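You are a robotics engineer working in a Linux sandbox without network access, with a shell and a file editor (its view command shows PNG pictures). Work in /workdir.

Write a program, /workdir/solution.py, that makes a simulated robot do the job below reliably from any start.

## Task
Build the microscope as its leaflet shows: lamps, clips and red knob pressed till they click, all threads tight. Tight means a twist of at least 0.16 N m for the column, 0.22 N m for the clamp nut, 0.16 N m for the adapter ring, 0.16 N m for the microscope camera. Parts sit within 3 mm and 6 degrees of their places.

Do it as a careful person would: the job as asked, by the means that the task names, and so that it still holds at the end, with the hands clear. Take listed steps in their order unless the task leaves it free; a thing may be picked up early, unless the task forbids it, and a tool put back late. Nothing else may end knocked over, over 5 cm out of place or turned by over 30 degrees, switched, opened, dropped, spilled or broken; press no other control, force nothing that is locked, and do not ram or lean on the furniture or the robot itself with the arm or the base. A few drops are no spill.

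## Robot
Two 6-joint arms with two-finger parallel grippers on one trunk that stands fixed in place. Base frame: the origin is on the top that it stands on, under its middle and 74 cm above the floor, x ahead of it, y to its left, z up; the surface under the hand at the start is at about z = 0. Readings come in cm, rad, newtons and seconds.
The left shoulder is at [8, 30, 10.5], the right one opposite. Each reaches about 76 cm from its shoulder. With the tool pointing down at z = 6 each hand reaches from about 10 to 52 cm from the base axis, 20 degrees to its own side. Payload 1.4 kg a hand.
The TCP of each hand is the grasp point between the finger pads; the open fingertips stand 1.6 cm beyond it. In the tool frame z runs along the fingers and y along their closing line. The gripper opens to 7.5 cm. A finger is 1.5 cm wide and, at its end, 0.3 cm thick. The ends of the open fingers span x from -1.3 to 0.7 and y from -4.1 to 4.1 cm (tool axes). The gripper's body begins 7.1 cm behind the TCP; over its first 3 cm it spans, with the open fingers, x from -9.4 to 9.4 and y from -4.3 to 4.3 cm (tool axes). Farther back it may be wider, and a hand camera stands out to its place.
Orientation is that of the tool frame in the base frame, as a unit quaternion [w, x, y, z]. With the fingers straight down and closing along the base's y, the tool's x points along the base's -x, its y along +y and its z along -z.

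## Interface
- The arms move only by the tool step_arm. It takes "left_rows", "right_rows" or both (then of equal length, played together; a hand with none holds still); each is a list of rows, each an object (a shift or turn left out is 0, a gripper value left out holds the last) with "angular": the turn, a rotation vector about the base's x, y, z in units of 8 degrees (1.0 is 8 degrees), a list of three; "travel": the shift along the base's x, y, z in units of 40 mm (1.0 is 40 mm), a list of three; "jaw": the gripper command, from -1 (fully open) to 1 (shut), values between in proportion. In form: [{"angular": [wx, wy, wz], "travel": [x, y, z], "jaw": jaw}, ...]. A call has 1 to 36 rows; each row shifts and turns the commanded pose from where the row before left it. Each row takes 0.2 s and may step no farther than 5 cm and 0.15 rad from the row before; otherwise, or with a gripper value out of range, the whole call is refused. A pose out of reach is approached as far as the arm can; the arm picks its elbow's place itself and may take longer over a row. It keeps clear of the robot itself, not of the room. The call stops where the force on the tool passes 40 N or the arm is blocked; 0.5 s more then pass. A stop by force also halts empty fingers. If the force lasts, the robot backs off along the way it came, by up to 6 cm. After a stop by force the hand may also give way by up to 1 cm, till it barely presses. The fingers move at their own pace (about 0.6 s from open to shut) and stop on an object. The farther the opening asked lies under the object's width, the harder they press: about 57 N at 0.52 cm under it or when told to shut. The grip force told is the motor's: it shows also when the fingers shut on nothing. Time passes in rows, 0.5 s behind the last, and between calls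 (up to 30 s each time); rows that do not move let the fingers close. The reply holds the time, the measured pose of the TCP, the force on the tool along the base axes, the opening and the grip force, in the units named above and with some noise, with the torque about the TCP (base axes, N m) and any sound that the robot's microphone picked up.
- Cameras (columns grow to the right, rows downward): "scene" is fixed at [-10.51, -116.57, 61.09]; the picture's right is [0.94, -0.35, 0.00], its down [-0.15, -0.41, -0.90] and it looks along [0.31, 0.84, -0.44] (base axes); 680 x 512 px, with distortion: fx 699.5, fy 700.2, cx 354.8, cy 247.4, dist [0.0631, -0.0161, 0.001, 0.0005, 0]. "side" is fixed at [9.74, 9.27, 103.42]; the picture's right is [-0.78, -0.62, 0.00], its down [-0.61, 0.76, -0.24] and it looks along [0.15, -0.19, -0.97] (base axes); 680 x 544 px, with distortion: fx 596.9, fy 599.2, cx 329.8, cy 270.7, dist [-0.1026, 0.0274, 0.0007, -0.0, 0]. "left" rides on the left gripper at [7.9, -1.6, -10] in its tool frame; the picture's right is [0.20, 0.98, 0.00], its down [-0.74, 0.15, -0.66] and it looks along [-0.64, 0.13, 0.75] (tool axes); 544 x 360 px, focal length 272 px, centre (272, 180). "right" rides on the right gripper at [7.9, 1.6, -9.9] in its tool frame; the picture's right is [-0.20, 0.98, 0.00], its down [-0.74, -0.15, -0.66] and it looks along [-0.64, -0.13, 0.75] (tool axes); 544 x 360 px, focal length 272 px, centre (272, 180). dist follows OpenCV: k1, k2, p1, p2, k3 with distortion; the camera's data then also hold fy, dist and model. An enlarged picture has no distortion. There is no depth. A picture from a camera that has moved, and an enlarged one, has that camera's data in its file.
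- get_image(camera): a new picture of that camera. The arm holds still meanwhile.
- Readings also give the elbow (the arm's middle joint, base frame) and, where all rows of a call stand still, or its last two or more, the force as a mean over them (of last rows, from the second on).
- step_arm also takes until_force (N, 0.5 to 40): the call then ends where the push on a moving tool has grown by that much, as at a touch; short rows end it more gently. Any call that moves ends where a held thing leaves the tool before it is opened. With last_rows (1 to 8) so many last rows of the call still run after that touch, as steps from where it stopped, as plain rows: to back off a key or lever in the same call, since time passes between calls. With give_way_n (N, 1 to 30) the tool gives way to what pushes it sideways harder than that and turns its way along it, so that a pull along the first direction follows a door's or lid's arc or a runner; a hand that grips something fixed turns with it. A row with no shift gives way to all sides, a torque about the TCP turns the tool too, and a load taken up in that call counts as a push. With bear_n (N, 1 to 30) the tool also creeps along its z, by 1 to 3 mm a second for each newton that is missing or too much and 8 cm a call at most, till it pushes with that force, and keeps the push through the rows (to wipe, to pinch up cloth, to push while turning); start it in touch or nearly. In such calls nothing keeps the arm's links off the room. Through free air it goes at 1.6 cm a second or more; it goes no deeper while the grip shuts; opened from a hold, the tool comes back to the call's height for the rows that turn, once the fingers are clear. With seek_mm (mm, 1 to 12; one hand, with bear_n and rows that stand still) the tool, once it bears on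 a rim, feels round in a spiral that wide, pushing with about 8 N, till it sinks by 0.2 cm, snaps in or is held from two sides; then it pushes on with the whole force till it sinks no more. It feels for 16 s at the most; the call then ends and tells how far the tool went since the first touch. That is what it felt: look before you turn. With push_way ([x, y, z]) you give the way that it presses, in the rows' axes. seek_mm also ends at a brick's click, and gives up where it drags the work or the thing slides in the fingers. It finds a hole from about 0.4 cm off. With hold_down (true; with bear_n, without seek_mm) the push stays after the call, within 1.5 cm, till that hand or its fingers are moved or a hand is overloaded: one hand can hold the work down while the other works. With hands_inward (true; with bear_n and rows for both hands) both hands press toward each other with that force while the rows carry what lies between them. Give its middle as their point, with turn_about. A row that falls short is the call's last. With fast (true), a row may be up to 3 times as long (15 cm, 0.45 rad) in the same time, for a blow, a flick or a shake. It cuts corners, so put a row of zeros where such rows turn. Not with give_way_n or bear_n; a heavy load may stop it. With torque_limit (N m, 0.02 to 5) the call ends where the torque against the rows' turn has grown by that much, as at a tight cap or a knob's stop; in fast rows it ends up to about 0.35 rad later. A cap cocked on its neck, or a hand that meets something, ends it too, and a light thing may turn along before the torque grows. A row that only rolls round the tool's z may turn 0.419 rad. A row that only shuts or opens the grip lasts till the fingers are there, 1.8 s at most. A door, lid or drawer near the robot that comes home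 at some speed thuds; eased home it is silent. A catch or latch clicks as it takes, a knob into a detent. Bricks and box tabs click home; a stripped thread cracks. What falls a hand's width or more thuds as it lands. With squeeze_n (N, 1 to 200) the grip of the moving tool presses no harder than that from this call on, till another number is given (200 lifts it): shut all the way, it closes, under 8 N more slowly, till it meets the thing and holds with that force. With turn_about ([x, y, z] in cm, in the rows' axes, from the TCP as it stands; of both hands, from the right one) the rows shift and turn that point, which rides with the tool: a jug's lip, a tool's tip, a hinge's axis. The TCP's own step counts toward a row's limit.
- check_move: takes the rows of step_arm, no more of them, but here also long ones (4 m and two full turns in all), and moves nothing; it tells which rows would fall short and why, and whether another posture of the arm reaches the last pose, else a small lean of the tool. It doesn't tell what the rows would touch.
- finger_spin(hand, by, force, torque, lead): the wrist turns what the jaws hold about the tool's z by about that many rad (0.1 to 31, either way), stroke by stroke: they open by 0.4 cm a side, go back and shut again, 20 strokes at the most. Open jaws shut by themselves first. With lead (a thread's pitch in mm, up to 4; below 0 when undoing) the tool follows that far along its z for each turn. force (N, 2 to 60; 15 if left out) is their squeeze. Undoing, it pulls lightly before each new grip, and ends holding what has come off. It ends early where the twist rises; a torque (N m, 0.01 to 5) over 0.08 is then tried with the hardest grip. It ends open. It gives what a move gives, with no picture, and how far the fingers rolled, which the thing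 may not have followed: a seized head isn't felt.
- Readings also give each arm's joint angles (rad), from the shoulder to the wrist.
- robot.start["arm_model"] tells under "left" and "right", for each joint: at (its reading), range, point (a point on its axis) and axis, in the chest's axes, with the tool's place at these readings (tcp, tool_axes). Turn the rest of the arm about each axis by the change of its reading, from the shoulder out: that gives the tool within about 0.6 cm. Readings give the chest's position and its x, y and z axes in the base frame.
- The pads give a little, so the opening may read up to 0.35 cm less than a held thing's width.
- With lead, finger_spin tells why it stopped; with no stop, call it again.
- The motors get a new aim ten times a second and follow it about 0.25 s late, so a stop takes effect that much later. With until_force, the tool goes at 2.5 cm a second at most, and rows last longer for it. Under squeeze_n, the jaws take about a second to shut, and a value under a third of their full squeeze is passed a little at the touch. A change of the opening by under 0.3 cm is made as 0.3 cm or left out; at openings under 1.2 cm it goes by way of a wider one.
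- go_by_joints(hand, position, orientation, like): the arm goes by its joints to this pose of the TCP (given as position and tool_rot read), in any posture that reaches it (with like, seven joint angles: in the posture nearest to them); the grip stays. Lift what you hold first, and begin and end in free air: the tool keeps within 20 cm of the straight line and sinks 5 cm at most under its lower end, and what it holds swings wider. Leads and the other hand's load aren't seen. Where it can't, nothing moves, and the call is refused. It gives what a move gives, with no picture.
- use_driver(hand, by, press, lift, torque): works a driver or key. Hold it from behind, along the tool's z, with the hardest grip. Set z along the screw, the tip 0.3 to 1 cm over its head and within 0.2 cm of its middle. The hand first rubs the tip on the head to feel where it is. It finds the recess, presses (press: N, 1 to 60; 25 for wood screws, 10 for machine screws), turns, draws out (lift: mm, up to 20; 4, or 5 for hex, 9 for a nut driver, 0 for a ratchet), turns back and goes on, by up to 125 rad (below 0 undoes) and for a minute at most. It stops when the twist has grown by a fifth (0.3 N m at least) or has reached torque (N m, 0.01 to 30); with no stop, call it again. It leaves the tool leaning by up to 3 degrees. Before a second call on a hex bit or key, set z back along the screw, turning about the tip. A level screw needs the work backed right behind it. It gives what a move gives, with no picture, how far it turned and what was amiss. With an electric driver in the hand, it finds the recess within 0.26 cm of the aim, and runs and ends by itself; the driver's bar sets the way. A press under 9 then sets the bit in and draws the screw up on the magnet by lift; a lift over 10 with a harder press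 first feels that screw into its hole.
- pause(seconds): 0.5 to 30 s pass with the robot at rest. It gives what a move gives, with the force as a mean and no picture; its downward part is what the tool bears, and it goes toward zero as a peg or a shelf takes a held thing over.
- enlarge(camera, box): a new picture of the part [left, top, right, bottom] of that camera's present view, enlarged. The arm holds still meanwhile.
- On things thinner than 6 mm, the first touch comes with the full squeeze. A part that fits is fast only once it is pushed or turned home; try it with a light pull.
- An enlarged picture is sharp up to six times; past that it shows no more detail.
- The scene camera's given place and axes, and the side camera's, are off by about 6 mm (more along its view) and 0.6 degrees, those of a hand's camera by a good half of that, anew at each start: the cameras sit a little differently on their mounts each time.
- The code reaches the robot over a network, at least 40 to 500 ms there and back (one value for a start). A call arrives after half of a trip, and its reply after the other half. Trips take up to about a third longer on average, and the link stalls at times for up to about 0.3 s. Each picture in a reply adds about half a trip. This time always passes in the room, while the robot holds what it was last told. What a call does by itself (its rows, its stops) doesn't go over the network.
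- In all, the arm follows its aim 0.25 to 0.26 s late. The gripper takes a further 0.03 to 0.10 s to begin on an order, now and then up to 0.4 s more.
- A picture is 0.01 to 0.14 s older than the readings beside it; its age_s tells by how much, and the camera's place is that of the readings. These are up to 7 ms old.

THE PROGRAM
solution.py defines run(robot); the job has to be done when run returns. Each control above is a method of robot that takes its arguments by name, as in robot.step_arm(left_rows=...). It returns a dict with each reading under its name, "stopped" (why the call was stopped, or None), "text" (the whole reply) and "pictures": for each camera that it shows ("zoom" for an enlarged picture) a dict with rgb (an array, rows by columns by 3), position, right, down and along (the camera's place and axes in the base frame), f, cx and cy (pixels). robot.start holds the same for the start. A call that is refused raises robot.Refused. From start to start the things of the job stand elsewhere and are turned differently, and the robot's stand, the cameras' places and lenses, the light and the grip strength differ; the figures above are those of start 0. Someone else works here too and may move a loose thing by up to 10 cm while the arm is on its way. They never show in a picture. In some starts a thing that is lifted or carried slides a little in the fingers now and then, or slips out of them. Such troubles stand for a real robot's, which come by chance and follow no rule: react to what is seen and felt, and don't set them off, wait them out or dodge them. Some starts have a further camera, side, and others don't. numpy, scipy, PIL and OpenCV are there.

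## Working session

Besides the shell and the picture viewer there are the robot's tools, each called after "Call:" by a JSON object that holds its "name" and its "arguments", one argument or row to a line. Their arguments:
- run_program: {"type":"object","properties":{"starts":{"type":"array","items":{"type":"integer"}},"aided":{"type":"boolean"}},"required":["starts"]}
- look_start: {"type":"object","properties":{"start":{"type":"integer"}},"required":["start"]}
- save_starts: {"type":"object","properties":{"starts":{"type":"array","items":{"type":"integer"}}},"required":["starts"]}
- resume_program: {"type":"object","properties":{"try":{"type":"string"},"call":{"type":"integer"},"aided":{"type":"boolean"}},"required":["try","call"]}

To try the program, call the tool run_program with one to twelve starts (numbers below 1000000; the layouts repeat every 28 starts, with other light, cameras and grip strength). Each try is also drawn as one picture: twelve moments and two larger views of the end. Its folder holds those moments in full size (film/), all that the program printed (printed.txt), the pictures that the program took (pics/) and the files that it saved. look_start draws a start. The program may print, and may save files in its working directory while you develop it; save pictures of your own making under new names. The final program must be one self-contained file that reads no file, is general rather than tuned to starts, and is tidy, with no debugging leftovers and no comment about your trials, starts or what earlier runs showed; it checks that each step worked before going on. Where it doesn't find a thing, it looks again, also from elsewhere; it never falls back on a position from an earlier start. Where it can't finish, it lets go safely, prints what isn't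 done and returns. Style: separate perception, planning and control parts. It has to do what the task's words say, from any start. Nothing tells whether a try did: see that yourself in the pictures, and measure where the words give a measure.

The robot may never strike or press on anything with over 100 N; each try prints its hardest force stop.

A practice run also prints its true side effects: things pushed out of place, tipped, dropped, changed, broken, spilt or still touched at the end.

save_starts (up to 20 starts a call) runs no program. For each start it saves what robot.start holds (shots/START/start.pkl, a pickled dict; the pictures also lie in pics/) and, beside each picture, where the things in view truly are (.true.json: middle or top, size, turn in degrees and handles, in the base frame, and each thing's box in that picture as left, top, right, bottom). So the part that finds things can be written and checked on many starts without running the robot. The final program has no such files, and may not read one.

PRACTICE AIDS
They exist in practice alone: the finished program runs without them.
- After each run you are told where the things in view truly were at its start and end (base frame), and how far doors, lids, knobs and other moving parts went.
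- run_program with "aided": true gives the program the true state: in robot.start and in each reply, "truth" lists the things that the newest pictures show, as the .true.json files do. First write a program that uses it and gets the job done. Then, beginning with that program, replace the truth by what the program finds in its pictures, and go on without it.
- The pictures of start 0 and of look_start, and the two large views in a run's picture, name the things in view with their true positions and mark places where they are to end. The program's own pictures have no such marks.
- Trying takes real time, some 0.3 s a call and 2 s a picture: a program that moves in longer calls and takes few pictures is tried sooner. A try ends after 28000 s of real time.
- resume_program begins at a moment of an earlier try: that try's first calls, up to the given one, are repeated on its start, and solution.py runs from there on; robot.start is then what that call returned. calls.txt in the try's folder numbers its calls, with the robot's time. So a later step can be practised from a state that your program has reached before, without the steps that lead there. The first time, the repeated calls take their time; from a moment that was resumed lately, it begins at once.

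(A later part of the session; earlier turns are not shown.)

```bash
cd /workdir && cat src/k_job.py
```

```text
from j_crew import *

# =====================================================================================
# The job, part 1: taking a part and bringing it home.
# =====================================================================================


class Load:
    """A part in a hand.  yaw is how it is to stand on its seat, and slide the height at which it is let go."""

    def __init__(self, belief, name, taking):
        self.belief, self.name, self.part = belief, name, PARTS[name]
        self.planned, self.hand, self.grip = taking, taking.hand, taking.grip
        self.yaw = self.slide = 0.0
        self.clicks_before = np.inf

    @property
    def hold(self):
        return inv(self.belief.place(self.name)) @ self.belief.place(self.hand)

    def taking(self):
        """The hold as it has turned out."""
        taking = copy(self.planned)
        taking.hold = self.hold
        return taking

    def seat(self, z=0.0):
        return seat_of(self.belief, self.name, z, self.yaw)

    def tool(self, z=0.0):
        return self.seat(z) @ self.hold

    def miss(self):
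        return untwist(inv(self.seat()) @ self.belief.place(self.name))

    def pin(self):
        """An arm that is held by its far end may turn in the fingers, but its sleeve stays on the column."""
        self.belief.loosen(self.name, spread(0.02, 0.5, self.grip.middle))
        self.belief.fuse(self.name, self.part.host, self.part.seat @ upright(0, 0, 0, self.yaw + self.miss()[5]),
                         np.diag([400.0, 400, 100, 0, 0, 0]))

    def swung(self, z):
        """The tool pose that gives the part a height and its yaw, and leaves the rest to what guides it."""
        miss, tool = self.miss(), self.belief.place(self.hand)
        return shifted(turned(tool, -EZ * miss[5], self.belief.place(self.name)[:3, 3]), EZ * (z - miss[2]))


class Handler(Crew):
    def __init__(self, robot, belief=None):
        super().__init__(robot, belief)
        self.load, self.steadied, self.clicked, self.homed, self.clamped = None, None, set(), set(), False
        self.holds_used, self.attempt = {name: [] for name in PARTS}, 0

    def planner(self, name):
        return Planner(self.belief, name, self.holds_used[name], self.attempt)

    # ---------------------------------------------------------------- taking

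    def hover(self, name, choices):
        """Bring an open hand near a part for the best hold that can be come at; tells the hold and the way back."""
        for _, taking in choices:
            hand, tool = taking.hand, self.belief.place(name) @ taking.hold
            above = way_out(self.room(hand, other_arm=not self.may_move(OTHER[hand])), tool, taking.body)
            if above is not None:
                self.holds_used[name].append((hand, tool))
                self.arms[hand].open(taking.grip.opening)
                self.go(hand, self.arms[hand].posture(above), [tool])
                log("TAKE", name, hand, taking.lean / DEG, taking.heading / DEG, taking.grip.tip, taking.grip.at)
                return taking, above[:3, 3] - tool[:3, 3]
        raise NoWay(f"no way to take the {name}")

    def close_on(self, name, choices, squeeze=200):
        """Shut a hand on a part where it is."""
        belief = self.belief
        taking, back = self.hover(name, choices)
        arm, root = self.arms[taking.hand], belief.root(name)
        if root not in SIDE:
            belief.loosen(root, in_plane(belief.place(root), 0.2, 1.0))
        if belief.parent[name] in (None, "tray"):
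            belief.loosen(name, in_plane(belief.place(name), 0.15, 4 * shows_yaw(name)))
        self.eyes.measure_all(self.eyes.picture(arm.hand))
        seen = self.inspect(arm.hand, name, points_of(name, belief.place(name)))
        self.heed()
        if not seen and not self.confirm(name, OTHER[arm.hand]):
            raise Missing(name)
        arm.line(shifted(belief.place(name) @ taking.hold, 0.5 * back))
        self.inspect(arm.hand, name, points_of(name, belief.place(name)))
        arm.approach(belief.place(name) @ taking.hold)
        log("at grasp", untwist(inv(belief.place(name) @ taking.hold) @ arm.tool) * SHOW)
        self.shut_on(name, taking, squeeze)
        return taking

    def shut_on(self, name, taking, squeeze):
        arm = self.arms[taking.hand]
        width = arm.shut(squeeze)
        log("width", width, taking.grip.width)
        if abs(width + 0.1 - taking.grip.width) > 0.37:
            arm.open(taking.grip.opening)
            raise Trouble(f"the {name} is not between the fingers as it should be")

    def grasp(self, name, choices):
        belief, taking = self.belief, self.close_on(name, choices)
        fingers, grip = taking.hand + " fingers", taking.grip
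        local = inv(belief.place(fingers)) @ belief.place(name)
        middle = apply(local, grip.middle)
        doubt = spread(0.12, (2.5, 2.5, 5 * shows_yaw(name)), grip.middle)
        belief.put(name, shifted(local, -EY * middle[1]), doubt, fingers)
        self.load = Load(belief, name, taking)
        return self.load

    def pick_up(self, name, choices):
        load = self.grasp(name, choices)
        arm = self.arms[load.hand]
        arm.weight = load.part.weight
        arm.line(shifted(arm.tool, EZ * (load.part.lift + 2.0)), step=0.6)
        seen = self.inspect(arm.hand, name, points_of(name, self.belief.place(name)))
        log("in hand", seen, untwist(load.planned.hold @ self.belief.local[name]) * SHOW, "force", arm.force)

    def open_up(self, load, local, doubt, parent):
        """Let go of a part, which then is expected at some place on a parent, and draw the hand away."""
        arm, was = self.arms[load.hand], (shape_of(load.name), self.belief.place(load.name))
        arm.relax()
        arm.open(load.grip.ajar)
        self.belief.put(load.name, local, doubt, parent)
        self.load, self.swept = None, []
        self.withdraw(load.hand, [was])

    # ---------------------------------------------------------------- changing the hold

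    def put_aside(self, load, place):
        arm, name = self.arms[load.hand], load.name
        self.go(load.hand, arm.posture(shifted(place @ load.hold, 3 * EZ)), [place @ load.hold])
        self.glance(load, points_of(name, place))
        arm.settle(shifted(place @ load.hold, 0.6 * EZ), 0.2)
        arm.line(shifted(place @ load.hold, -0.3 * EZ), step=0.3, rest=1)
        there = self.belief.place(name)
        log("aside", untwist(inv(place) @ there) * SHOW)
        there = upright(*there[:2, 3], 0, yaw_of(there))
        self.open_up(load, there, in_plane(there, 0.4, 4), None)
        if not self.confirm(name, load.hand):
            raise Missing(name)

    def hand_over(self, load, place, taker):
        giver = self.arms[load.hand]
        self.go(load.hand, giver.posture(place @ load.hold))
        self.glance(load, points_of(load.name, place))
        self.grasp(load.name, [(0, taker)])
        self.arms[taker.hand].weight, giver.weight = load.part.weight, 0.0
        giver.open(load.grip.opening)
        self.withdraw(load.hand)
        self.park(load.hand)

    def fetch(self, name):
        """Get a part into a hold in which it can be put home; tells how to put it."""
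        for _ in range(5):
            planner, load = self.planner(name), self.load
            if load is None:
                self.pick_up(name, planner.first_holds(self.free_spots(name)))
                continue
            ways = puttings(planner.without[load.hand], name, load.grip, load.hold)
            if ways:
                return ways[0]
            spots = self.free_spots(name)
            for _, way in (planner.detours([(0.0, load.taking())], spots) or planner.detours([(0.0, load.planned)], spots)
                           or planner.resting_places(load.planned, spots))[:1]:
                log("DETOUR", way.place[:3, 3], yaw_of(way.place) / DEG, way.taker and way.taker.lean / DEG)
                if way.taker:
                    self.hand_over(load, way.place, way.taker)
                else:
                    self.put_aside(load, way.place)
        raise NoWay(f"no hold in which the {name} can be put home")

    # ---------------------------------------------------------------- bringing home

    def glance(self, load, points):
        """Measure afresh how a part sits in the hand after it was carried; tells whether it was made out."""
        belief = self.belief
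        belief.loosen(load.name, spread(0.1, 2.0, load.grip.middle))
        belief.loosen("base", in_plane(belief.place("base"), 0.1, 0.4))
        self.eyes.measure_all(self.eyes.picture(load.hand))
        return self.inspect(load.hand, load.name, points)

    def remeasure(self, load, points, tried=None):
        """Measure a held part and some points of the work with both cameras."""
        name, other = load.name, OTHER[load.hand]
        points = np.vstack([points, points_of(name, self.belief.place(name))])
        self.eyes.seen, self.eyes.missed = set(), set()
        seen = self.glance(load, points)
        log("remeasured", load.hand, int(seen), load.miss() * SHOW)
        self.watch(other, name, points, tried)
        if not self.inspect(other, name, points) and not seen:
            raise Missing(name)
        log("remeasured", other, load.miss() * SHOW)
        if "base" in self.eyes.missed - self.eyes.seen and not self.confirm("base", other):
            raise Missing("base")

    def check(self, load):
        """Measure a held part against what it goes onto."""
        points = np.vstack([points_of(load.name, self.belief.place(load.name)), load.seat(load.miss()[2] - 1.5)[:3, 3]])
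        if not any([self.inspect(hand, load.name, points) for hand in SIDE]):
            self.remeasure(load, points)

    def bring(self, load, putting):
        arm, part = self.arms[load.hand], load.part
        load.yaw, load.slide = putting.yaw, putting.slide
        stops = [load.tool(z) for z in np.linspace(part.depth + 1.2, load.slide, 4)]
        self.go(load.hand, arm.posture(stops[0]), stops[1:])
        self.keep_free(load.hand, stops + [shifted(stops[-1], -5 * EZ)] * (part.joint == "click"))
        self.remeasure(load, points_of(load.name, load.seat(part.depth - part.lead)))

    def align(self, load, height):
        arm = self.arms[load.hand]
        arm.line(load.tool(height), step=0.7)
        for _ in range(3):
            self.check(load)
            for _ in range(3):
                if np.hypot(*load.miss()[:2]) > 0.08 or np.linalg.norm(load.miss()[3:]) > 0.8 * DEG:
                    arm.correct(load.tool(height))
            log("aligned", load.miss() * SHOW)
            if np.hypot(*load.miss()[:2]) < 0.12:
                break

    def sink(self, load, height, enough, step, shake=0.4):
        """Lower a held part to a height, and shake it gently if it stops short of enough."""
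        arm = self.arms[load.hand]
        arm.line(load.tool(height), step=step)
        log("lowered", height, load.miss() * SHOW, arm.force)
        if load.miss()[2] > enough:
            arm.line(load.tool(height), push=3, rest=2)
            log("nudged", load.miss() * SHOW, arm.force)
        if load.miss()[2] > enough:
            arm.wiggle(load.tool(load.miss()[2] - 0.3), shake, 3)
            log("wiggled", load.miss() * SHOW, arm.force)
        return load.miss()[2] <= enough

    def enter(self, load, end):
        """Start a held part into its fit, which it is to follow down to some height."""
        arm, part = self.arms[load.hand], load.part
        gate = part.depth - part.lead
        if part.lead:
            arm.settle(load.tool(part.depth + 0.45), 0.2)
        tried = []
        for shake in (0.4, 0.75, 1.1):
            self.align(load, gate + 0.45)
            if self.sink(load, max(end, gate - 0.9), max(end + 0.2, gate - 0.5, 0.3), 0.25, shake):
                return
            arm.line(load.tool(gate + 0.8), step=0.5)
            self.remeasure(load, points_of(load.name, load.seat(gate)), tried)
        raise Trouble(f"the {load.name} doesn't go in")

    def poise(self, load):
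        """Hold a part that is let go above its fit true, with the fingertips just clear of the rim."""
        tips = apply(load.hold, hand_body(load.hand, round(load.grip.width, 1)).points)[:, 2].min()
        self.align(load, load.part.depth - min(tips, 0) + 0.2)

    def slide_down(self, load, end):
        start = load.miss()[2]
        for height in np.linspace(start, end, 2 + int(abs(start - end) / 2))[1:]:
            if not self.sink(load, height, height + 0.35, 0.5):
                break

    def square_up(self, load):
        """Turn a part that is guided by its fit to its yaw."""
        arm, height = self.arms[load.hand], min(load.miss()[2], load.slide)
        for _ in range(4):
            if self.clamped and load.name in ARMS:
                load.pin()
            self.check(load)
            askew = abs(load.miss()[5])
            log("squaring", load.miss() * SHOW)
            if askew < 0.5 * load.part.play:
                break
            arm.relax()
            arm.settle(load.swung(height), 0.15, 4, 0.3 * load.part.play)
            self.allow_creep(askew / DEG * (load.name in ARMS))

    def has_clicked(self, load):
        if self.arms[load.hand].clicks > load.clicks_before:
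            self.clicked.add(load.name)
        return load.name in self.clicked

    def press(self, load):
        """Push harder and harder until the part clicks.  One that is a little askew jams, so the firmest pushes rock it."""
        arm, tool = self.arms[load.hand], load.swung(load.miss()[2])
        q, start, last = arm.posture(tool), load.miss(), 0
        for push in (10, 15, 20, 24, 28, 31, 34, 37):
            stopped, last = arm.bear(q, last, push), push
            if push >= load.part.snap and not stopped and not self.has_clicked(load):
                stopped = arm.rock(tool, load.seat()[:3, 3], 3.5 * DEG, push)
            log("push", push, arm.force, load.miss() * SHOW, self.has_clicked(load), stopped)
            if stopped or self.has_clicked(load) or np.hypot(*(load.miss() - start)[:2]) > 1.0:
                break
        arm.send([arm.aim_for(q)], step=1.0, rest=2)
        self.has_clicked(load)

    def set_home(self, load):
        """Take a part that is in its fit the rest of the way, and let it go."""
        part = load.part
        if part.is_poised:
            self.poise(load)
        elif part.joint == "loose" and load.miss()[2] > load.slide + 0.15:
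            self.slide_down(load, load.slide)
        if not part.any_yaw:
            self.square_up(load)
        if part.joint == "click" and not self.has_clicked(load):
            self.press(load)
        miss = load.miss()
        self.open_up(load, *self.landing(load))
        log("let go", miss * SHOW)
        self.examine(load.name, miss[2])

    def landing(self, load):
        """Where a part in its fit comes to rest once it is free, with what doubt, and on what."""
        part = load.part
        rest = self.rest_of(load.name) @ upright(0, 0, part.rest * (part.joint == "thread"), load.yaw + load.miss()[5])
        return rest, spread((0.1, 0.1, 0.25), (1.5, 1.5, 3 * shows_yaw(load.name))), part.host

    def deliver(self, load, putting):
        self.bring(load, putting)
        load.clicks_before = self.arms[load.hand].clicks
        if not load.part.is_poised:
            self.enter(load, load.slide if load.part.joint == "loose" else load.part.rest - 0.1)
        self.set_home(load)

    # ---------------------------------------------------------------- holding the work

    def holds_in_place(self, name):
        """Holds on a seated part by a free hand, well away from the other one if that can't make room."""
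        place = self.belief.place(name)
        for cost, taking in self.planner(name).in_place()[:80]:
            hand, other = taking.hand, OTHER[taking.hand]
            if self.may_move(hand) and (self.may_move(other) or arms_apart(
                    self.belief, {hand: joints_for(hand, place @ taking.hold), other: None}) > 3):
                yield cost, taking

    def take_in_place(self, name, choices, yaw=0.0):
        """Take hold of a part on its host, on which it is to have some yaw."""
        load = self.grasp(name, choices)
        load.yaw = load.miss()[5] if load.part.any_yaw else yaw
        load.clicks_before = self.arms[load.hand].clicks
        self.keep_free(load.hand, [self.arms[load.hand].tool, load.tool()])
        self.remeasure(load, points_of(name, load.seat()))
        return load

    def steady(self, choices):
        """Take hold of the screen bracket, and keep it level and true."""
        load = self.take_in_place("screen bracket", choices)
        self.load, self.steadied, self.swept = None, load, []
        if not self.clamped:
            self.arms[load.hand].settle(load.tool(), 0.1)
        self.square_up(load)
        self.belief.put("washer", PARTS["washer"].seat, spread(0.06, 1), "base")

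    def let_be(self):
        load, self.steadied = self.steadied, None
        if load is not None:
            self.set_down_in_place(load)

    def set_down_in_place(self, load):
        local = load.part.seat @ upright(0, 0, 0, load.yaw + load.miss()[5])
        self.open_up(load, local, spread((0.1, 0.1, 0.15), (2, 2.5, 1.5 * shows_yaw(load.name))), load.part.host)

    # ---------------------------------------------------------------- looking at the work

    def rest_of(self, name):
        return PARTS[name].seat if self.clamped else PARTS[name].seat @ PARTS[name].sag

    def miss_of(self, name):
        """How far a part on its host is from its seat."""
        local = inv(self.rest_of(name)) @ self.belief.local[name]
        return untwist(local @ upright(0, 0, 0, -yaw_of(local) * PARTS[name].any_yaw))

    def allow_creep(self, degrees):
        for name in ARMS:
            if self.belief.parent[name] == "base":
                self.belief.loosen(name, spread(0, np.array([0.25, 0.25, 1]) * degrees))

    def yaw_on_base(self, name):
        """The yaw of a part that looks the same after half a turn."""
        return wrap(yaw_of(inv(self.belief.place("base")) @ self.belief.place(name)), np.pi)

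    def examine(self, name, let_go_at=0.0):
        """Measure a part on its host; it may have stuck anywhere up to the height at which it was let go."""
        belief, tried = self.belief, []
        local, doubt, host = belief.local[name], belief.doubt(name, belief.parent[name]), belief.parent[name]
        guesses = [local @ upright(0, 0, z) for z in (0, *np.arange(let_go_at, 0.9, -1.2))]
        points = np.vstack([points_of(name, belief.place(host) @ guess) for guess in guesses[:2]])
        for attempt in range(4):
            hands = [hand for hand in SIDE if self.sees(hand, name, points) > 0.3]
            if attempt or not hands:
                hands = sorted(SIDE, key=lambda hand: -SIDE[hand] * points[0, 1])[attempt % 2:][:1]
                self.watch(hands[0], name, points, tried, 0.55)
            views = [self.survey_site(hand, name, points) for hand in hands]
            for guess in guesses:
                belief.put(name, guess, doubt, host)
                if any([self.eyes.measure(view, name, 0.62).sound for view in views]) and self.miss_of(name)[2] > -0.35:
                    log("END", name, self.miss_of(name) * SHOW)
                    return
        raise Missing(name)
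```

```bash
cd /workdir && cat src/l_screw.py src/m_build.py
```

```text
from k_job import *

# =====================================================================================
# The job, part 2: threads.
# =====================================================================================


class Screwing:
    """One hand at a part on its thread, turning it stroke by stroke; at is the hand's angle along the stroke."""

    def __init__(self, crew, name):
        self.crew, self.belief, self.name, self.thread = crew, crew.belief, name, PARTS[name].thread
        self.on_lens, self.twists = "lens" in self.belief.lineage(name), []
        self.turning = self.prepare(*self.choose())
        self.arm, self.at, self.turned = crew.arms[self.turning.hand], self.turning.length / 2, 0.0
        log("TURN", name, self.arm.hand, self.turning.lean / DEG, self.turning.length / DEG, self.turning.grip.tip)
        room = crew.room(self.arm.hand, other_arm=not crew.may_move(OTHER[self.arm.hand]))
        self.hover = way_out(room, self.arc(self.at)[0], self.turning.body)
        if self.hover is None:
            raise NoWay(f"no way to the {name}")
        self.arm.open(self.turning.grip.round_about)
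        crew.go(self.arm.hand, self.arm.posture(self.hover), self.turning.arc(0, self.turning.length)[::3])
        crew.eyes.measure_all(crew.eyes.picture(self.arm.hand))
        if not self.look() and not crew.confirm(name, OTHER[self.arm.hand]):
            raise Missing(name)
        self.arm.line(self.arc(self.at)[0])

    def choose(self):
        """How one hand is to turn the part, and how the other one is to hold what would turn along."""
        belief, name, drags = self.belief, self.name, self.thread.drags
        ways = ([way for _, way in steadied_turnings(belief, name, self.crew.planner)] if drags else
                [(turning, None) for turning in turnings(belief, name)])
        for turning, taking in ways[:25]:
            stops = [(turning, turning.tool(turning.length / 2, 0.1))]
            stops += [(taking, belief.place(drags) @ taking.hold)] if drags else []
            if all(way_out(self.crew.room(way.hand, other_arm=False), tool, way.body) is not None for way, tool in stops):
                return turning, taking
        raise NoWay(f"no way to turn the {name}")

    def prepare(self, turning, taking):
        if taking:
            self.crew.steady([(0, taking)])
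        return turning

    @property
    def height(self):
        return self.crew.miss_of(self.name)[2]

    def arc(self, end):
        return self.turning.arc(self.at, end, self.height)[1:]

    def look(self):
        foot = points_of(self.name, self.belief.place(self.name) @ upright(0, 0, -1), (-1, 5.5))
        return self.crew.inspect(self.arm.hand, self.name, foot)

    def square(self, angle):
        """The first angle from a given one on at which the fingers meet the part's faces squarely."""
        if is_round(self.name):
            return angle
        yaw = yaw_of(self.belief.place(self.name)) - self.turning.facing
        return angle + (self.turning.first - angle - yaw + 3 * DEG) % (np.pi / 2) - 3 * DEG

    def reach_back(self, start):
        """Swing the open hand to where the next stroke can begin."""
        for opening in (self.turning.grip.round_about, None):
            goal = self.square(start)
            if opening or abs(goal - self.at) > 2 * DEG:
                self.arm.line(*self.arc(goal), step=1.9, opening=opening)
                self.at = goal
                self.look()

    def steered(self, tools):
        """Strokes on the lens tend to swing the focus arm round the column: lean against that on the way."""
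        if not self.on_lens or self.crew.busy:
            return tools
        swing = np.clip(1.5 * ARM_LENGTH * self.crew.miss_of("focus arm")[5], -0.8, 0.8)
        aside = swing * self.belief.place("focus arm")[:3, 0]
        return [shifted(tool, -aside * min(1, (len(tools) - 1 - i) / 2)) for i, tool in enumerate(tools)]

    def turn(self, end, squeeze):
        """Grip the part if need be, and turn it; tells the twist at the end, or None if the fingers came off."""
        arm, belief, angle = self.arm, self.belief, end - self.at
        grip = dict(opening=0, squeeze_n=squeeze) if belief.opening[arm.hand] > self.turning.grip.width + 0.4 else {}
        try:
            arm.line(*self.steered(self.arc(end)), push=2, step=1.9, rest=1, **grip)
            twist = np.sign(angle) * arm.twist(belief.place(self.name)[:3, 3])
        except Trouble:
            twist, short = None, rotvec(arm.tool @ inv(self.turning.tool(end)))[2]
            end, angle = end - short, angle - short
        self.at, self.turned = end, self.turned + max(angle, 0.1)
        descent = min(self.thread.pitch * angle / (2 * np.pi), max(self.height, 0))
        belief.local[self.name] = belief.local[self.name] @ upright(0, 0, -descent, -angle)
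        belief.loosen(self.name, spread((0.008, 0.008, 0.04 * abs(angle)), (0.2, 0.2, 5 * shows_yaw(self.name))))
        belief.loosen("base", in_plane(belief.place("base"), 0.01, 0.05, 0, 0))
        self.crew.allow_creep(0.8 if self.on_lens else 0.35)
        self.twists.append(twist or 0.0)
        log("turn", angle / DEG, twist, arm.force, self.crew.miss_of("focus arm")[5] / DEG if self.on_lens else 0.0, self.height, belief.opening[arm.hand])
        return twist

    def stroke(self, squeeze, most=np.inf):
        """One stroke, in short pieces where it may meet a firm seat; tells the twist at its end."""
        self.reach_back(max(0, (self.turning.length - most) / 2) if is_round(self.name) else 0)
        end, wary = min(self.turning.length, self.at + most), self.height < 0.17 and not self.on_lens
        for angle in np.linspace(self.at, end, 2 + int((end - self.at) / (36 * DEG)) * wary)[1:]:
            twist = self.turn(angle, squeeze)
            if twist is None or twist > 0.24:
                break
        return twist or 0.0

    def run_down(self, turns):
        """Make some turns, or fewer if the part meets with a twist; tells whether it did."""
        goal = self.turned + 2 * np.pi * turns
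        while self.turned < goal:
            if self.stroke(self.thread.squeeze) > 0.24:
                return True
        return False

    def tighten(self):
        """Turn on till a fresh grip, too, meets with more than the twist that is asked for and the arm's own friction."""
        squeeze = self.thread.squeeze
        for _ in range(8):
            if not self.run_down(9):
                raise Trouble(f"the {self.name} turns without getting tight")
            twist = self.stroke(squeeze, 25 * DEG)
            friction = np.clip(np.median(self.twists[:5]), 0.03, 0.15)
            if max(twist - 0.2, np.mean(self.twists[-4:]) - friction - 0.06) > self.thread.tight:
                return
            squeeze = min(squeeze * (1.25 if twist > 0.2 else 1), 200)
        raise Trouble(f"the {self.name} doesn't get tight")

    def leave(self):
        self.arm.line(*self.arc(self.turning.length / 2), step=1.9, opening=self.turning.grip.round_about)
        self.look()
        self.arm.line(self.hover)
        self.crew.let_be()


class Ratchet(Screwing):
    """A hand at the camera, whose lens lies loosely in its arm.

    While the other hand holds the lens, a turn of the camera draws both threads between them tight; while it doesn't,
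    all three parts turn together."""

    def prepare(self, turning, taking):
        self.pinch, self.holder = taking, self.crew.arms[taking.hand]
        self.low = turning.whole.first - turning.first
        self.high = self.low + turning.length
        log("RATCHET", self.low / DEG, self.high / DEG, taking.lean / DEG, taking.heading / DEG)
        return turning.whole

    def pull(self):
        """One stroke against the held lens, in short pieces; tells the greatest twist."""
        most = 0.0
        for angle in np.linspace(self.low, self.high, 2 + int((self.high - self.low) / (10 * DEG)))[1:]:
            twist = self.turn(angle, self.thread.squeeze)
            most = max(most, twist or 0.0)
            if twist is None or most > self.thread.tight + 0.2:
                break
        self.arm.relax()
        return most

    def tighten(self):
        """Pull till two strokes running meet with more than the twist asked for and the arm's own friction."""
        crew, squeeze, twists = self.crew, self.thread.squeeze, []
        self.reach_back(max(0, self.low - np.pi / 2))
        self.turn(self.low, squeeze)
        crew.busy.add(self.arm.hand)
        crew.close_on(self.thread.drags, [(0, self.pinch)], squeeze)
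        while len(twists) < 14:
            twists.append(self.pull())
            self.holder.open(self.pinch.grip.ajar)
            if len(twists) > 1 and min(twists[-2:]) > self.thread.tight + 0.2:
                return self.dismiss_holder()
            self.turn(self.low, squeeze)
            squeeze *= 1.2 if 0.2 < twists[-1] <= self.thread.tight + 0.2 else 1
            crew.shut_on(self.thread.drags, self.pinch, squeeze)
        raise Trouble(f"the {self.name} doesn't get tight")

    def dismiss_holder(self):
        self.holder.relax()
        self.holder.open(self.pinch.grip.opening)
        self.crew.withdraw(self.holder.hand)
        self.crew.park(self.holder.hand, [self.arm.posture(tool) for tool in self.turning.arc(0, self.turning.length)[::3]])
        self.crew.busy.clear()

    def face_front(self):
        """Turn the camera till it is square with the base."""
        for _ in range(6):
            self.reach_back(0)
            askew = self.crew.yaw_on_base(self.name)
            log("askew", askew / DEG)
            if abs(askew) < 1.5 * DEG:
                break
            self.turn(min((self.at + askew + 4 * DEG) % np.pi - 4 * DEG, self.turning.length), self.thread.squeeze)
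from l_screw import *

# =====================================================================================
# The job, part 3: the order of things, and what to do when a step has not come off.
# =====================================================================================


class Builder(Handler):
    def __init__(self, robot, belief=None):
        super().__init__(robot, belief)
        self.done, self.eased = [], 0.0

    def build(self):
        self.persist(self.survey)
        for name in PARTS:
            self.persist(self.install, name)
            self.done.append(name)
            checkpoint(self, name)
        self.persist(self.stand_back)

    def install(self, name):
        self.find_all()
        self.allow_settling()
        if self.belief.parent[name] != PARTS[name].host:
            putting = self.fetch(name)
            self.deliver(self.load, putting)
        self.finish(name)

    def finish(self, name):
        """Do what is left to do with a part that is on its host."""
        if PARTS[name].thread and name not in self.homed:
            {"column": self.screw, "nut": self.clamp, "adapter": self.run_on, "camera": self.ratchet}[name](name)
        for _ in range(0 if PARTS[name].thread else 3):
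            if not self.is_home(name):
                self.set_right(name)
        if not self.is_home(name):
            raise Trouble(f"the {name} is not home")
        self.homed.add(name)
        self.settle_down(name)
        if name in ("camera", "monitor"):
            self.secure((1.1 if name == "camera" else 1.45) * DEG)

    def stand_back(self):
        for hand in SIDE:
            self.park(hand)

    # ---------------------------------------------------------------- parts on their hosts

    def is_home(self, name):
        part, miss = PARTS[name], self.miss_of(name)
        off = np.linalg.norm(miss[:3]) + 3 * np.hypot(*miss[3:5]) if part.is_poised else miss[2]
        return off < 0.25 and abs(miss[5]) < 3 * DEG and (part.joint != "click" or name in self.clicked)

    def set_right(self, name):
        """Take hold of a part on its host again, to turn it, lower it or press it home."""
        log("REDO", name)
        self.set_home(self.take_in_place(name, self.holds_in_place(name)))

    def settle_down(self, name):
        """Take a part to be on its seat, turned as it was last seen."""
        local = self.rest_of(name) @ upright(0, 0, 0, yaw_of(inv(PARTS[name].seat) @ self.belief.local[name]))
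        self.belief.put(name, local, spread((0.04, 0.04, 0.06), (0.7, 0.7, shows_yaw(name))), PARTS[name].host)

    def allow_settling(self):
        """Parts that lie loosely on the microscope may have shifted a little."""
        for name in self.done:
            if PARTS[name].joint == "loose":
                self.belief.loosen(name, spread(0.02, (0.4, 0.4, 0.6 * shows_yaw(name))))

    # ---------------------------------------------------------------- threads

    def screw(self, name):
        screwing = Screwing(self, name)
        screwing.tighten()
        screwing.leave()

    def clamp(self, name):
        self.screw(name)
        self.clamped, self.eased = True, 0.0
        for clamped in (*ARMS, "washer"):
            self.settle_down(clamped)

    def run_on(self, name):
        """Run the adapter down till the lens turns along; it is drawn tight together with the camera."""
        screwing = Screwing(self, name)
        screwing.run_down(4.3)
        screwing.leave()

    def ratchet(self, name):
        ratchet = Ratchet(self, name)
        ratchet.run_down(4.3 if self.miss_of(name)[2] > 0.1 else 1.5)
        ratchet.tighten()
        ratchet.face_front()
        ratchet.leave()

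    # ---------------------------------------------------------------- the three arms on the column

    def measure_arms(self):
        """Measure against the base how those of the arms are turned that are not held."""
        belief, arms = self.belief, [name for name in ARMS if self.belief.parent[name] == "base"]
        for name in arms:
            self.settle_down(name)
        self.allow_creep(2.0)
        points = np.vstack([points_of(name, belief.place(name))[::3] for name in ("base", "column", *arms)])
        for asides in ((0.45, 1.4), (1.4, 0.45)):
            for hand, aside in zip(SIDE, asides):
                front = belief.place("base")[:3, :3] @ unit((-aside * SIDE[hand], -1, 0.9))
                self.view_from(hand, points, 28, lambda way: 5 * np.linalg.norm(way - front), belief.arm_things(OTHER[hand]))
                self.survey_site(hand, None, points)
            doubts = {name: np.sqrt(belief.doubt(name, "base")[5, 5]) for name in arms}
            log("ARMS", np.array([self.miss_of(name)[5] for name in arms]) / DEG, np.array([*doubts.values()]) / DEG)
            if max(doubts.values()) < 0.33 * DEG:
                break
        if max(doubts.values()) > DEG:
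            raise Missing(max(doubts, key=doubts.get))
        return {name: self.miss_of(name)[5] for name in arms}

    def swing(self, name, yaw=0.0):
        """Turn a clamped arm to a yaw."""
        log("SWING", name, yaw / DEG)
        load = self.take_in_place(name, self.holds_in_place(name), yaw)
        for held in (load, self.steadied, load) if self.steadied else (load,):
            self.square_up(held)
        self.set_down_in_place(load)

    def true_arms(self, within):
        """The arms creep round the column when they are worked on.  Under the nut they turn as one, unless one is held."""
        for attempt in range(5):
            yaws = self.measure_arms()
            low, high = min(yaws.values()), max(yaws.values())
            if max(-low, high) < within + 0.1 * attempt * DEG:
                return
            self.eased += max(0, -yaws["screen bracket"])
            anchors = anchorings(self.belief, self.planner) if high - low > 1.2 * within else []
            if not anchors:
                self.swing("focus arm", yaws["focus arm"] - (low + high) / 2)
                continue
            self.steady(anchors)
            for name in ("focus arm", "lamp bracket"):
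                if abs(self.measure_arms()[name]) > 0.7 * within:
                    self.swing(name)
            self.let_be()
        raise Trouble("the arms don't stay true")

    def secure(self, within):
        """Turning the arms back may ease the nut, and tightening the nut drags the arms along."""
        self.true_arms(within)
        if self.eased > 8 * DEG:
            self.clamp("nut")
            self.true_arms(within)

    # ---------------------------------------------------------------- when a step has not come off

    def free_load(self, load):
        """Draw a held part out of its fit, or tell that it has left the hand."""
        arm, miss = self.arms[load.hand], load.miss()
        in_fit = np.hypot(*miss[:2]) < 1.0 and miss[2] < load.part.depth + 0.5
        if abs(arm.shut() + 0.15 - load.grip.width) > 0.6:
            if in_fit:
                self.belief.put(load.name, *self.landing(load))
            else:
                self.belief.hang(load.name, None)
            self.load, arm.weight = None, 0.0
            return False
        if load.name in self.done or self.has_clicked(load):
            self.set_down_in_place(load)
        elif in_fit:
            with suppress(Trouble):
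                arm.line(load.swung(load.part.depth + 1.2), step=0.5)
        return True

    def clear_hands(self):
        self.swept, self.busy = [], set()
        self.let_be()
        for hand, arm in self.arms.items():
            if not self.belief.held(hand):
                arm.relax()
                if arm.reply.get(hand + "_finger_force", 0) > 5:
                    arm.open(min(self.belief.opening[hand] + 1.2, OPEN))
                self.withdraw(hand)

    def recover(self, trouble):
        """Get the hands clear and the belief right again."""
        belief, load = self.belief, self.load
        missing = trouble.name if isinstance(trouble, Missing) else None
        if load is not None and not self.free_load(load):
            missing = load.name
        self.clear_hands()
        if missing and belief.root(missing) not in SIDE:
            for name in reversed(belief.lineage(missing)):
                if name in PARTS and belief.parent[name] is None or not self.relocate(name):
                    return self.find_again(name)
        elif isinstance(trouble, NoWay):
            for hand in filter(self.may_move, SIDE):
                with suppress(NoWay):
                    self.park(hand)

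    def persist(self, step, *arguments):
        last = None
        for self.attempt in range(8):
            try:
                if last:
                    self.recover(last)
                return step(*arguments)
            except (Trouble, np.linalg.LinAlgError) as trouble:
                log("TROUBLE", trouble)
                checkpoint(self, "trouble")
                last = trouble
        raise last

    def lay_down(self):
        """Put whatever is in a hand on a free spot of the table."""
        if self.load is not None and self.free_load(self.load) and self.load is not None:
            for _, way in self.planner(self.load.name).resting_places(self.load.taking(), self.free_spots(self.load.name))[:1]:
                self.put_aside(self.load, way.place)

    def give_up(self, trouble):
        for step in (self.lay_down, self.clear_hands, self.stand_back):
            with suppress(Trouble):
                step()
        print(f"Stopped: {trouble}. Not done: {', '.join(name for name in PARTS if name not in self.done) or 'standing back'}.")


def run(robot):
    builder = Builder(robot)
    try:
        builder.build()
        print("The microscope is built.")
    except (Trouble, np.linalg.LinAlgError) as trouble:
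        builder.give_up(trouble)
```

```bash
cd /workdir && cat src/f_find.py src/e_belief.py
```

```text
from e_belief import *

# =====================================================================================
# Perception, part 3: searching a picture for a thing whose place is not known.
# =====================================================================================

PICTURE, FOCAL = np.array([544, 360]), 272.4
KIT_AREA, TABLE_AREA = ((9.0, 53.0), (-58.0, 37.0)), ((2.0, 53.0), (-60.0, 37.0))


class Paint:
    """Spots on a shape and round it, with the colour that the shape has there."""

    def __init__(self, view, shape, place, around=(), most=14):
        eye, middle = view.camera[:3, 3], apply(place, shape.middle)
        corners = view.project(apply(place, shape.skin(1.0)))
        low, high = corners.min(0), corners.max(0)
        step = np.sqrt(np.prod(high - low)) / 36
        grid = np.stack(np.meshgrid(*[np.arange(a - 6 * step, b + 6 * step, step) for a, b in zip(low, high)]), -1)
        rays = view.rays(grid.reshape(-1, 2))
        length, which, colour = cast([(shape, place), *around], eye, rays)
        tone = np.log(colour + 25).astype(np.float32)
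        picture, own, near = tone.reshape(*grid.shape[:2], 3), (which == 0).reshape(grid.shape[:2]), np.ones((3, 3), np.uint8)
        even = (cv2.dilate(picture, near) - cv2.erode(picture, near)).max(2) < 0.3
        inner = np.flatnonzero(cv2.erode(np.uint8(own), near) & even)
        apart = cv2.distanceTransform(np.uint8(~own), cv2.DIST_L2, 3).ravel()
        outer = np.flatnonzero((apart > 2.5) & (apart < 4.5) & (which < 0))
        hue = np.round((tone[inner, 0] - tone[inner, 2]) / 0.8) + 5 * (colour[inner].max(1) < 90)
        groups = sorted([inner[hue == h] for h in np.unique(hue)], key=len, reverse=True)
        groups = [g for g in groups if len(g) > 0.03 * len(inner)]
        random = np.random.default_rng(0)
        groups = [random.permutation(g)[:most if i == 0 else most // 3] for i, g in enumerate(groups)]
        groups.append(random.permutation(outer)[:most // 2])
        spots = np.concatenate(groups)
        depth = np.where(which[spots] == 0, length[spots], np.linalg.norm(middle - eye))
        self.points = apply(inv(place), eye + depth[:, None] * rays[spots])
        self.group = np.repeat(np.arange(len(groups)), [len(g) for g in groups])
        self.tone, self.around = tone[spots], self.group == len(groups) - 1
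        self.tone[self.around] = np.median(tone[groups[0]], axis=0)

    def agreement(self, view, pixels, free):
        """How well, from 0 to 1, the picture has these colours at the pixels (..., spot, 2) that are free."""
        miss = view.sample(pixels) - self.tone
        light = miss.mean(-1)
        hue = ((miss - light[..., None]) ** 2).sum(-1) / (0.17 + 0.3 * self.tone.std(1)) ** 2
        like = np.exp(-0.5 * (hue + (np.maximum(np.abs(light + 0.05) - 0.3, 0) / 0.2) ** 2))
        shares = [((like * free)[..., self.group == g].sum(-1) + 0.25) / (free[..., self.group == g].sum(-1) + 0.5)
                  for g in range(self.group.max() + 1)]
        merit = shares[0] * (1 - 0.5 * shares[-1])
        for share in shares[1:-1] if self.around.any() else ():
            merit = merit * (0.5 + 0.5 * share)
        return merit


def free_map(view, things):
    """A coarse picture that is 1 where no thing is in the way."""
    grid = np.stack(np.meshgrid(*[np.arange(2, n, 4) for n in view.size]), -1)
    free = cast(things, view.camera[:3, 3], view.rays(grid.reshape(-1, 2)))[1] < 0
    return cv2.erode(np.uint8(free.reshape(grid.shape[:2])), np.ones((2, 2)))


def is_free(view, free, pixels):
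    cells = np.clip((pixels + 0.5) * free.shape[::-1] / view.size, 0, np.subtract(free.shape[::-1], 1)).astype(int)
    return view.inside(pixels, 1) & (free[cells[..., 1], cells[..., 0]] > 0)


def scan(view, shape, rests, area, free, most=3):
    """The likeliest places of a shape in a view; rests are the poses that it may have over a point of the table."""
    eye = view.camera[:3, 3]
    size = np.ptp(apply(rests[0], shape.skin(1.0)), axis=0)
    step = max(0.05 * size[:2].max(), 0.18)
    spots = np.stack(np.meshgrid(*[np.arange(*span, step) for span in area], [0.0]), -1).reshape(-1, 3)
    lifted = spots + EZ * apply(rests[0], shape.middle)[2]
    spots = spots[is_free(view, free, view.project(lifted)) & (unit(eye - lifted)[:, 2] > 0.35)]
    if not len(spots):
        return []
    rests = [shifted(rest, -apply(rest, shape.middle) * (1, 1, 0)) for rest in rests]
    small = view.reduced(int(np.clip(0.9 * step / view.pixel_size(np.median(spots, axis=0)), 1, 6)))
    tiles = np.unique(np.round(unit(eye - spots)[:, :2] / np.clip(2.6 / size[2], 0.3, 3)), axis=0, return_inverse=True)[1].ravel()
    hopes = []
    for tile in range(tiles.max() + 1):
        some = spots[tiles == tile]
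        for index, rest in enumerate(rests):
            if index % 6 == 0:
                paint = Paint(view, shape, shifted(rests[min(index + 3, len(rests) - 1)], some.mean(0)))
            pixels = small.project(apply(rest, paint.points) + some[:, None])
            shown = is_free(small, free, pixels)
            merit = paint.agreement(small, pixels, shown) * np.minimum(shown.mean(1) / 0.7, 1) ** 2
            hopes += [(merit[i], index, some[i]) for i in np.argsort(-merit)[:600] if merit[i] > 0.15]
    bunches = {}
    for merit, index, spot in sorted(hopes, key=lambda hope: -hope[0])[:4000]:
        bunches.setdefault((index // 6, *np.round(spot[:2] / 7)), []).append((merit, shifted(rests[index], spot)))
    peaks = []
    for bunch in [bunch[:200] for bunch in bunches.values()][:14]:
        outline = Outline(small, shape, bunch[0][1], most=80)
        if len(outline.points) >= 12:
            pixels = small.project(np.array([apply(place, outline.points) for _, place in bunch]))
            merits = outline.response(pixels).mean(1) * np.sqrt([merit for merit, _ in bunch])
            peaks.append((merits.max(), bunch[merits.argmax()][1]))
    best = []
    for merit, place in sorted(peaks, key=lambda peak: -peak[0]):
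        if all(gap(place, other)[0] > 1.0 or gap(place, other)[1] > 0.4 for _, other in best):
            best.append((merit, place))
    return [place for merit, place in best[:most] if merit > 0.6 * best[0][0]]


def in_plane(place, shift, yaw, height=0.02, tilt=0.15):
    """Covariance of a thing that stands on something level."""
    turn = carry(pose(turn=place[:3, :3].T))
    return turn @ spread((shift, shift, height), (tilt, tilt, yaw)) @ turn.T


def likeness(fit, shape, around=()):
    """How much, from 0 to 1, a fit looks like the thing itself."""
    if fit.count < 20:
        return 0.0
    view, paint = fit.view, Paint(fit.view, shape, fit.place, [*around, *fit.view.hidden_by], 45)
    pixels = view.project(apply(fit.place, paint.points))
    skin = apply(fit.place, shape.skin(1.0))
    skin = skin[thinned(len(skin), 150)]
    shown = view.inside(view.project(skin)).mean() * share_seen(view.camera[:3, 3], skin, [*around, *view.hidden_by])
    return (fit.share * np.sqrt(paint.agreement(view, pixels, view.inside(pixels)))
            * min(1, shown / (0.6 if shape.reach > 10 else 0.8)))


class Eyes:
    """Takes pictures with the hands' cameras and keeps the belief in step with them."""

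    def __init__(self, robot, belief):
        self.robot, self.belief, self.hints = robot, belief, {}
        self.seen, self.missed, self.gone = set(), set(), set()

    def view(self, picture, hand):
        belief = self.belief
        return View(picture, hand, belief.place(hand + " eye"), self.in_the_way(hand))

    def in_the_way(self, hand):
        """What a hand's camera sees of the robot."""
        belief = self.belief
        own_arm = link_things(hand, belief.errors[hand].true_joints())[:2]
        return [*belief.hand_things(hand), *own_arm, *belief.arm_things(OTHER[hand]), (MAST, np.eye(4))]

    def picture(self, hand):
        return self.view(self.robot.get_image(camera=hand)["pictures"][hand], hand)

    def close_up(self, hand, points, margin=1.0):
        """An enlarged picture round some points."""
        local = apply(inv(self.belief.place(hand + " eye")), points)
        pixels = PICTURE / 2 + FOCAL * local[:, :2] / np.maximum(local[:, 2:], 1)
        size = np.ptp(pixels, axis=0) + 2 * margin * FOCAL / max(local[:, 2].min(), 5)
        size = PICTURE * np.clip((size / PICTURE).max(), 1 / 5, 1)
        if size[0] > 0.8 * PICTURE[0]:
            return self.picture(hand)
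        corner = np.clip((pixels.min(0) + pixels.max(0) - size) / 2, 0, PICTURE - size)
        reply = self.robot.enlarge(camera=hand, box=[int(a) for a in (*corner, *(corner + size))])
        return self.view(reply["pictures"]["zoom"], hand)

    def fit(self, view, name, shape=None, **options):
        belief, eye = self.belief, view.hand + " eye"
        view.camera = belief.place(eye)
        view.hidden_by = self.in_the_way(view.hand)
        if name.endswith("fingers"):
            view.hidden_by = view.hidden_by[1:]
        return Fit(view, shape or shape_of(name), belief.place(name), belief.doubt(name, eye),
                   belief.things([name]), **options)

    def accept(self, name, fit):
        view = fit.view
        self.belief.fuse(name, view.hand + " eye", inv(view.camera) @ fit.place, fit.information, fit.pull)

    def measure(self, view, name, least=0.62):
        """Fit a known thing in a view and take the result in if it is sound."""
        fit = self.fit(view, name)
        fit.sound = fit.count >= 25 and fit.share >= least and fit.surprise < 5.5
        if fit.sound:
            self.accept(name, fit)
            self.gone.discard(name)
        elif fit.count >= 50 and fit.share < 0.09 and self.belief.parent[name] is None:
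            self.gone.add(name)
        if fit.sound or fit.count > 100:
            (self.seen if fit.sound else self.missed).add(self.belief.root(name))
        return fit

    def measure_widely(self, view, name):
        """Fit a thing that may lie some way off the place where it is believed to be."""
        arms = [link for link in self.belief.lineage(name) if link in ARMS and self.belief.parent[link] == "base"]
        slack = [(name, spread((0.07, 0.07, 0.25) if arms else 0.35, 3))] + [(arm, spread(0, (0, 0, 4))) for arm in arms]
        for link, more in slack:
            self.belief.loosen(link, more)
        found = self.measure(view, name, 0.7).sound
        for link, more in () if found else slack:
            self.belief.loosen(link, -more)
        return found

    def measure_turned(self, view, name):
        """Fit a thing that is on its spot, but may have been turned any way."""
        belief, parent = self.belief, self.belief.parent[name]
        local, doubt = belief.local[name], belief.doubt(name, parent)

        def share_at(yaw):
            belief.put(name, local @ upright(0, 0, 0, yaw), spread((0.1, 0.1, 0.2), (2, 2, 6)), parent)
            fit = self.fit(view, name)
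            return fit.share * min(1, fit.count / 120)

        share_at(max(np.arange(0, 360, 15) * DEG, key=share_at))
        found = self.measure(view, name, 0.78).sound
        if not found:
            belief.put(name, local, doubt, parent)
        return found

    def measure_fingers(self, view):
        name, opening = view.hand + " fingers", self.belief.opening[view.hand]
        fit = self.fit(view, name, fingers_shape(round(opening, 2)), rim_only=True)
        if fit.share > 0.75 and fit.surprise < 5.5:
            self.accept(name, fit)

    def measure_all(self, view):
        """Fit the known things that a view shows fairly large, the surest first."""
        belief = self.belief
        shown = [name for name in belief.names()
                 if view.inside(view.project(apply(belief.place(name), shape_of(name).middle)), -20)
                 and shape_of(name).reach > 12 * view.pixel_size(belief.place(name)[:3, 3])]
        return {name: self.measure(view, name, 0.7) for name in sorted(shown, key=lambda n: -shape_of(n).reach)}

    def sightings(self, view, name, shape, poses, area):
        """The places in an area of the table where a view may show a thing, as (likeness, fit), the likeliest first."""
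        belief, eye, others, found = self.belief, view.hand + " eye", self.belief.things(), []
        view.camera = belief.place(eye)
        free = free_map(view, view.hidden_by + others)
        for side, rests in enumerate(poses):
            for place in scan(view, shape, rests, area, free):
                if all(shape_of(other).reach < shape.reach for other in belief.clashing(shape, place)):
                    belief.put(name, place, in_plane(place, 0.1 * shape.reach + 0.2, 4))
                    fit = Fit(view, shape, place, belief.doubt(name, eye), others)
                    fit.rest, fit.doubt, fit.odds = place, belief.doubt(name, eye), 0.85 if side else 1.0
                    found.append((fit.odds * likeness(fit, shape, others), fit))
                    belief.forget(name)
        return sorted(found, key=lambda sighting: -sighting[0])

    def search(self, view, name, poses, area, sure):
        """Look for a thing in a view, and closer at what is likeliest; an unsure sighting is kept as a hint."""
        belief, shape = self.belief, self.belief.with_fittings(name)
        for merit, first in self.sightings(view, name, shape, poses, area)[:1]:
            if merit < 0.3:
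                break
            others = belief.things(belief.clashing(shape, first.place))
            close = self.close_up(view.hand, apply(first.place, shape.skin(1.0)), 1.5)
            fit = Fit(close, shape, first.place, first.doubt / 10, others)
            log("sighting", name, close.n, merit, first.odds * likeness(fit, shape, others), fit.share, fit.place[:2, 3])
            merit = first.odds * likeness(fit, shape, others)
            if merit > sure:
                place = turned(first.rest, EZ * rotvec(fit.place @ inv(first.rest))[2], first.rest[:3, 3])
                belief.put(name, pose((*fit.place[:2, 3], place[2, 3]), place[:3, :3]), in_plane(place, 5, 8))
                self.accept(name, fit)
                self.hints.pop(name, None)
                return True
            if merit > max(0.3, self.hints.get(name, (0,))[0]):
                self.hints[name] = merit, apply(fit.place, shape.middle)
        return False
from d_sight import *

# =====================================================================================
# Perception, part 2: one Kalman filter over the arms' errors and the places of things.
# =====================================================================================


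def spread(shift, turn, about=(0, 0, 0)):
    """Covariance of a twist about a point, from standard deviations (cm, degrees), each one number or three."""
    root = carry(pose(about)) * np.r_[np.broadcast_to(shift, 3), np.broadcast_to(turn, 3) * DEG]
    return root @ root.T


class ArmError:
    """True joint angles less read ones: offsets, sag under weight, play, and a rest that drifts with posture."""

    DRIFT = np.array([0.05, 0.05, 0.05, 0.08, 0.08, 0.08]) * DEG
    DOUBT = np.r_[np.array([1.2, 1.5, 1.5, 2.0, 2.0, 2.0, 0.1, 0.15, 0.5, 0.5, 0.1, 0.05, 0.05]) * DEG, DRIFT]
    FREE_JOINTS = [0, 4, 5]

    def __init__(self, hand):
        self.hand, self.q, self.side_of_play = hand, None, np.zeros(6)
        self.x = np.zeros(len(self.DOUBT))

    def terms(self, q):
        eye = np.eye(6)
        return np.c_[eye, np.diag(gravity_torques(self.hand, q))[:, 1:5],
                     np.diag(-self.side_of_play)[:, self.FREE_JOINTS], eye]

    def true_joints(self, q=None):
        q = self.q if q is None else q
        return q + self.terms(q) @ self.x

    def read_joints(self, true):
        q = true - self.terms(true) @ self.x
        return true - self.terms(q) @ self.x

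    def slopes(self):
        _, points, axes = chain(self.hand, self.true_joints())
        return np.c_[np.cross(points, axes), axes].T @ self.terms(self.q)


class Belief:
    """Frames hang on each other, on the table (None) or on a wrist (the hand's name)."""

    def __init__(self):
        self.cov, self.slots = np.zeros((0, 0)), {}
        self.local, self.parent, self.lost = {}, {}, set()
        self.errors = {hand: ArmError(hand) for hand in SIDE}
        self.opening = dict.fromkeys(SIDE, OPEN)
        for hand in SIDE:
            self.renew(hand, np.diag(ArmError.DOUBT ** 2))
            self.put(hand + " fingers", np.eye(4), spread(0.04, 0.1), hand)
            self.put(hand + " eye", CAMERA_MOUNT[hand], spread((0.19, 0.19, 0.42), 0.25), hand)
        for name in ON_TABLE:
            self.put(name, np.eye(4), spread(1, 1))
            self.forget(name)
        for name, local in ON_TRAY.items():
            self.put(name, local, spread((0.15, 0.15, 0.03), 2.5 if "lamp" in name else (0.5, 0.5, 2.5)), "tray")

    def renew(self, name, cov):
        if name not in self.slots:
            self.slots[name] = slice(len(self.cov), len(self.cov) + len(cov))
            self.cov = np.pad(self.cov, (0, len(cov)))
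        slot = self.slots[name]
        self.cov[slot], self.cov[:, slot] = 0, 0
        self.cov[slot, slot] = cov

    def put(self, name, local, doubt, parent=None):
        """Set a frame afresh on its parent."""
        self.renew(name, doubt)
        self.local[name], self.parent[name] = local, parent
        self.lost.discard(name)

    def hang(self, name, parent):
        """Hang a frame on another parent where it is."""
        change = self.slopes(name, parent)
        self.local[name], self.parent[name] = inv(self.place(parent)) @ self.place(name), parent
        slot = self.slots[name]
        self.cov[slot] = change @ self.cov
        self.cov[:, slot] = self.cov @ change.T

    def loosen(self, name, doubt):
        self.cov[self.slots[name], self.slots[name]] += doubt

    def forget(self, name):
        self.local[name], self.parent[name] = self.place(name), None
        self.lost.add(name)

    def knows(self, name):
        return self.root(name) not in self.lost

    def names(self):
        return [name for name in self.local if kind(name) in SHAPES and self.knows(name)]

    def riders(self, name):
        """The things that hang on a thing, also by way of others."""
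        children = [child for child, parent in self.parent.items() if parent == name and kind(child) in SHAPES]
        return children + [rider for child in children for rider in self.riders(child)]

    def with_fittings(self, name):
        """The shape of a thing together with the low things on it."""
        fittings = [(shape_of(rider), self.local[rider]) for rider in self.riders(name) if self.parent[rider] == name]
        return Shape(*shape_of(name).solids, *[solid.moved(local) for shape, local in fittings for solid in shape.solids
                                               if apply(local, shape.skin(1.0))[:, 2].max() < 7.8])

    def lineage(self, name):
        """A frame and all that it hangs on, down to a thing on the table or a hand."""
        return [name] if name in SIDE or self.parent[name] is None else [name, *self.lineage(self.parent[name])]

    def root(self, name):
        return self.lineage(name)[-1]

    def clashing(self, shape, place):
        """The known things that a shape would run into."""
        skin = apply(place, shape.skin(1.0))
        return [name for name in self.names() if shape_of(name).distance(self.place(name), skin, 0) < -0.25]

    def held(self, hand):
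        return [name for name in self.names() if self.root(name) == hand]

    def things(self, leave_out=()):
        return [(shape_of(name), self.place(name)) for name in self.names() if name not in leave_out]

    def hand_things(self, hand, tool=None, opening=None):
        tool = self.place(hand + " fingers") if tool is None else tool
        opening = round(self.opening[hand] if opening is None else opening, 1)
        return [(fingers_shape(opening), tool), (palm_shape(opening), tool)]

    def arm_things(self, hand, q=None, opening=None):
        q = self.errors[hand].true_joints() if q is None else q
        tool = chain(hand, q)[0]
        return [*self.hand_things(hand, tool, opening), (camera_shape(hand), tool), *link_things(hand, q)]

    def place(self, name):
        if name is None:
            return np.eye(4)
        if name in SIDE:
            return chain(name, self.errors[name].true_joints())[0]
        return self.place(self.parent[name]) @ self.local[name]

    def world_slopes(self, name):
        slopes = np.zeros((6, len(self.cov)))
        while name is not None and name not in SIDE:
            slopes[:, self.slots[name]] = carry(self.place(name))
            name = self.parent[name]
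        if name is not None:
            slopes[:, self.slots[name]] = self.errors[name].slopes()
        return slopes

    def slopes(self, name, seen_from):
        """How the state moves a frame against another one, as a twist of the first."""
        return carry(inv(self.place(name))) @ (self.world_slopes(name) - self.world_slopes(seen_from))

    def doubt(self, name, seen_from):
        slopes = self.slopes(name, seen_from)
        return slopes @ self.cov @ slopes.T

    def read_joints(self, hand, q):
        error = self.errors[hand]
        if error.q is not None and np.abs(q - error.q).max() < 0.0015:
            return
        if error.q is not None:
            error.side_of_play = np.clip(error.side_of_play + (q - error.q) / (0.15 * DEG), -1, 1)
            kept = np.exp(-np.abs(q - error.q) / 0.25 - np.abs(q - error.q).max() / 0.6)
            rows = np.arange(self.slots[hand].stop - 6, self.slots[hand].stop)
            error.x[-6:] *= kept
            self.cov[rows] *= kept[:, None]
            self.cov[:, rows] *= kept
            self.cov[rows, rows] += (1 - kept ** 2) * ArmError.DRIFT ** 2 + (q != error.q) * 0.0003 ** 2
        error.q = q

    def shift(self, x):
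        for name, slot in self.slots.items():
            if name in SIDE:
                self.errors[name].x += x[slot]
            else:
                self.local[name] = self.local[name] @ twist(x[slot])

    def fuse(self, name, seen_from, relative, information, pull=np.zeros(6)):
        """Take in a measurement of a frame's place in another frame."""
        total = np.zeros(len(self.cov))
        for _ in range(3):
            slopes = self.slopes(name, seen_from)
            miss = untwist(inv(self.place(name)) @ self.place(seen_from) @ relative) + slopes @ total
            gain = self.cov @ slopes.T @ np.linalg.inv(np.eye(6) + information @ slopes @ self.cov @ slopes.T)
            step = gain @ (information @ miss + pull) - total
            self.shift(step)
            total += step
        self.cov = self.cov - gain @ information @ slopes @ self.cov
        self.cov = (self.cov + self.cov.T) / 2
```

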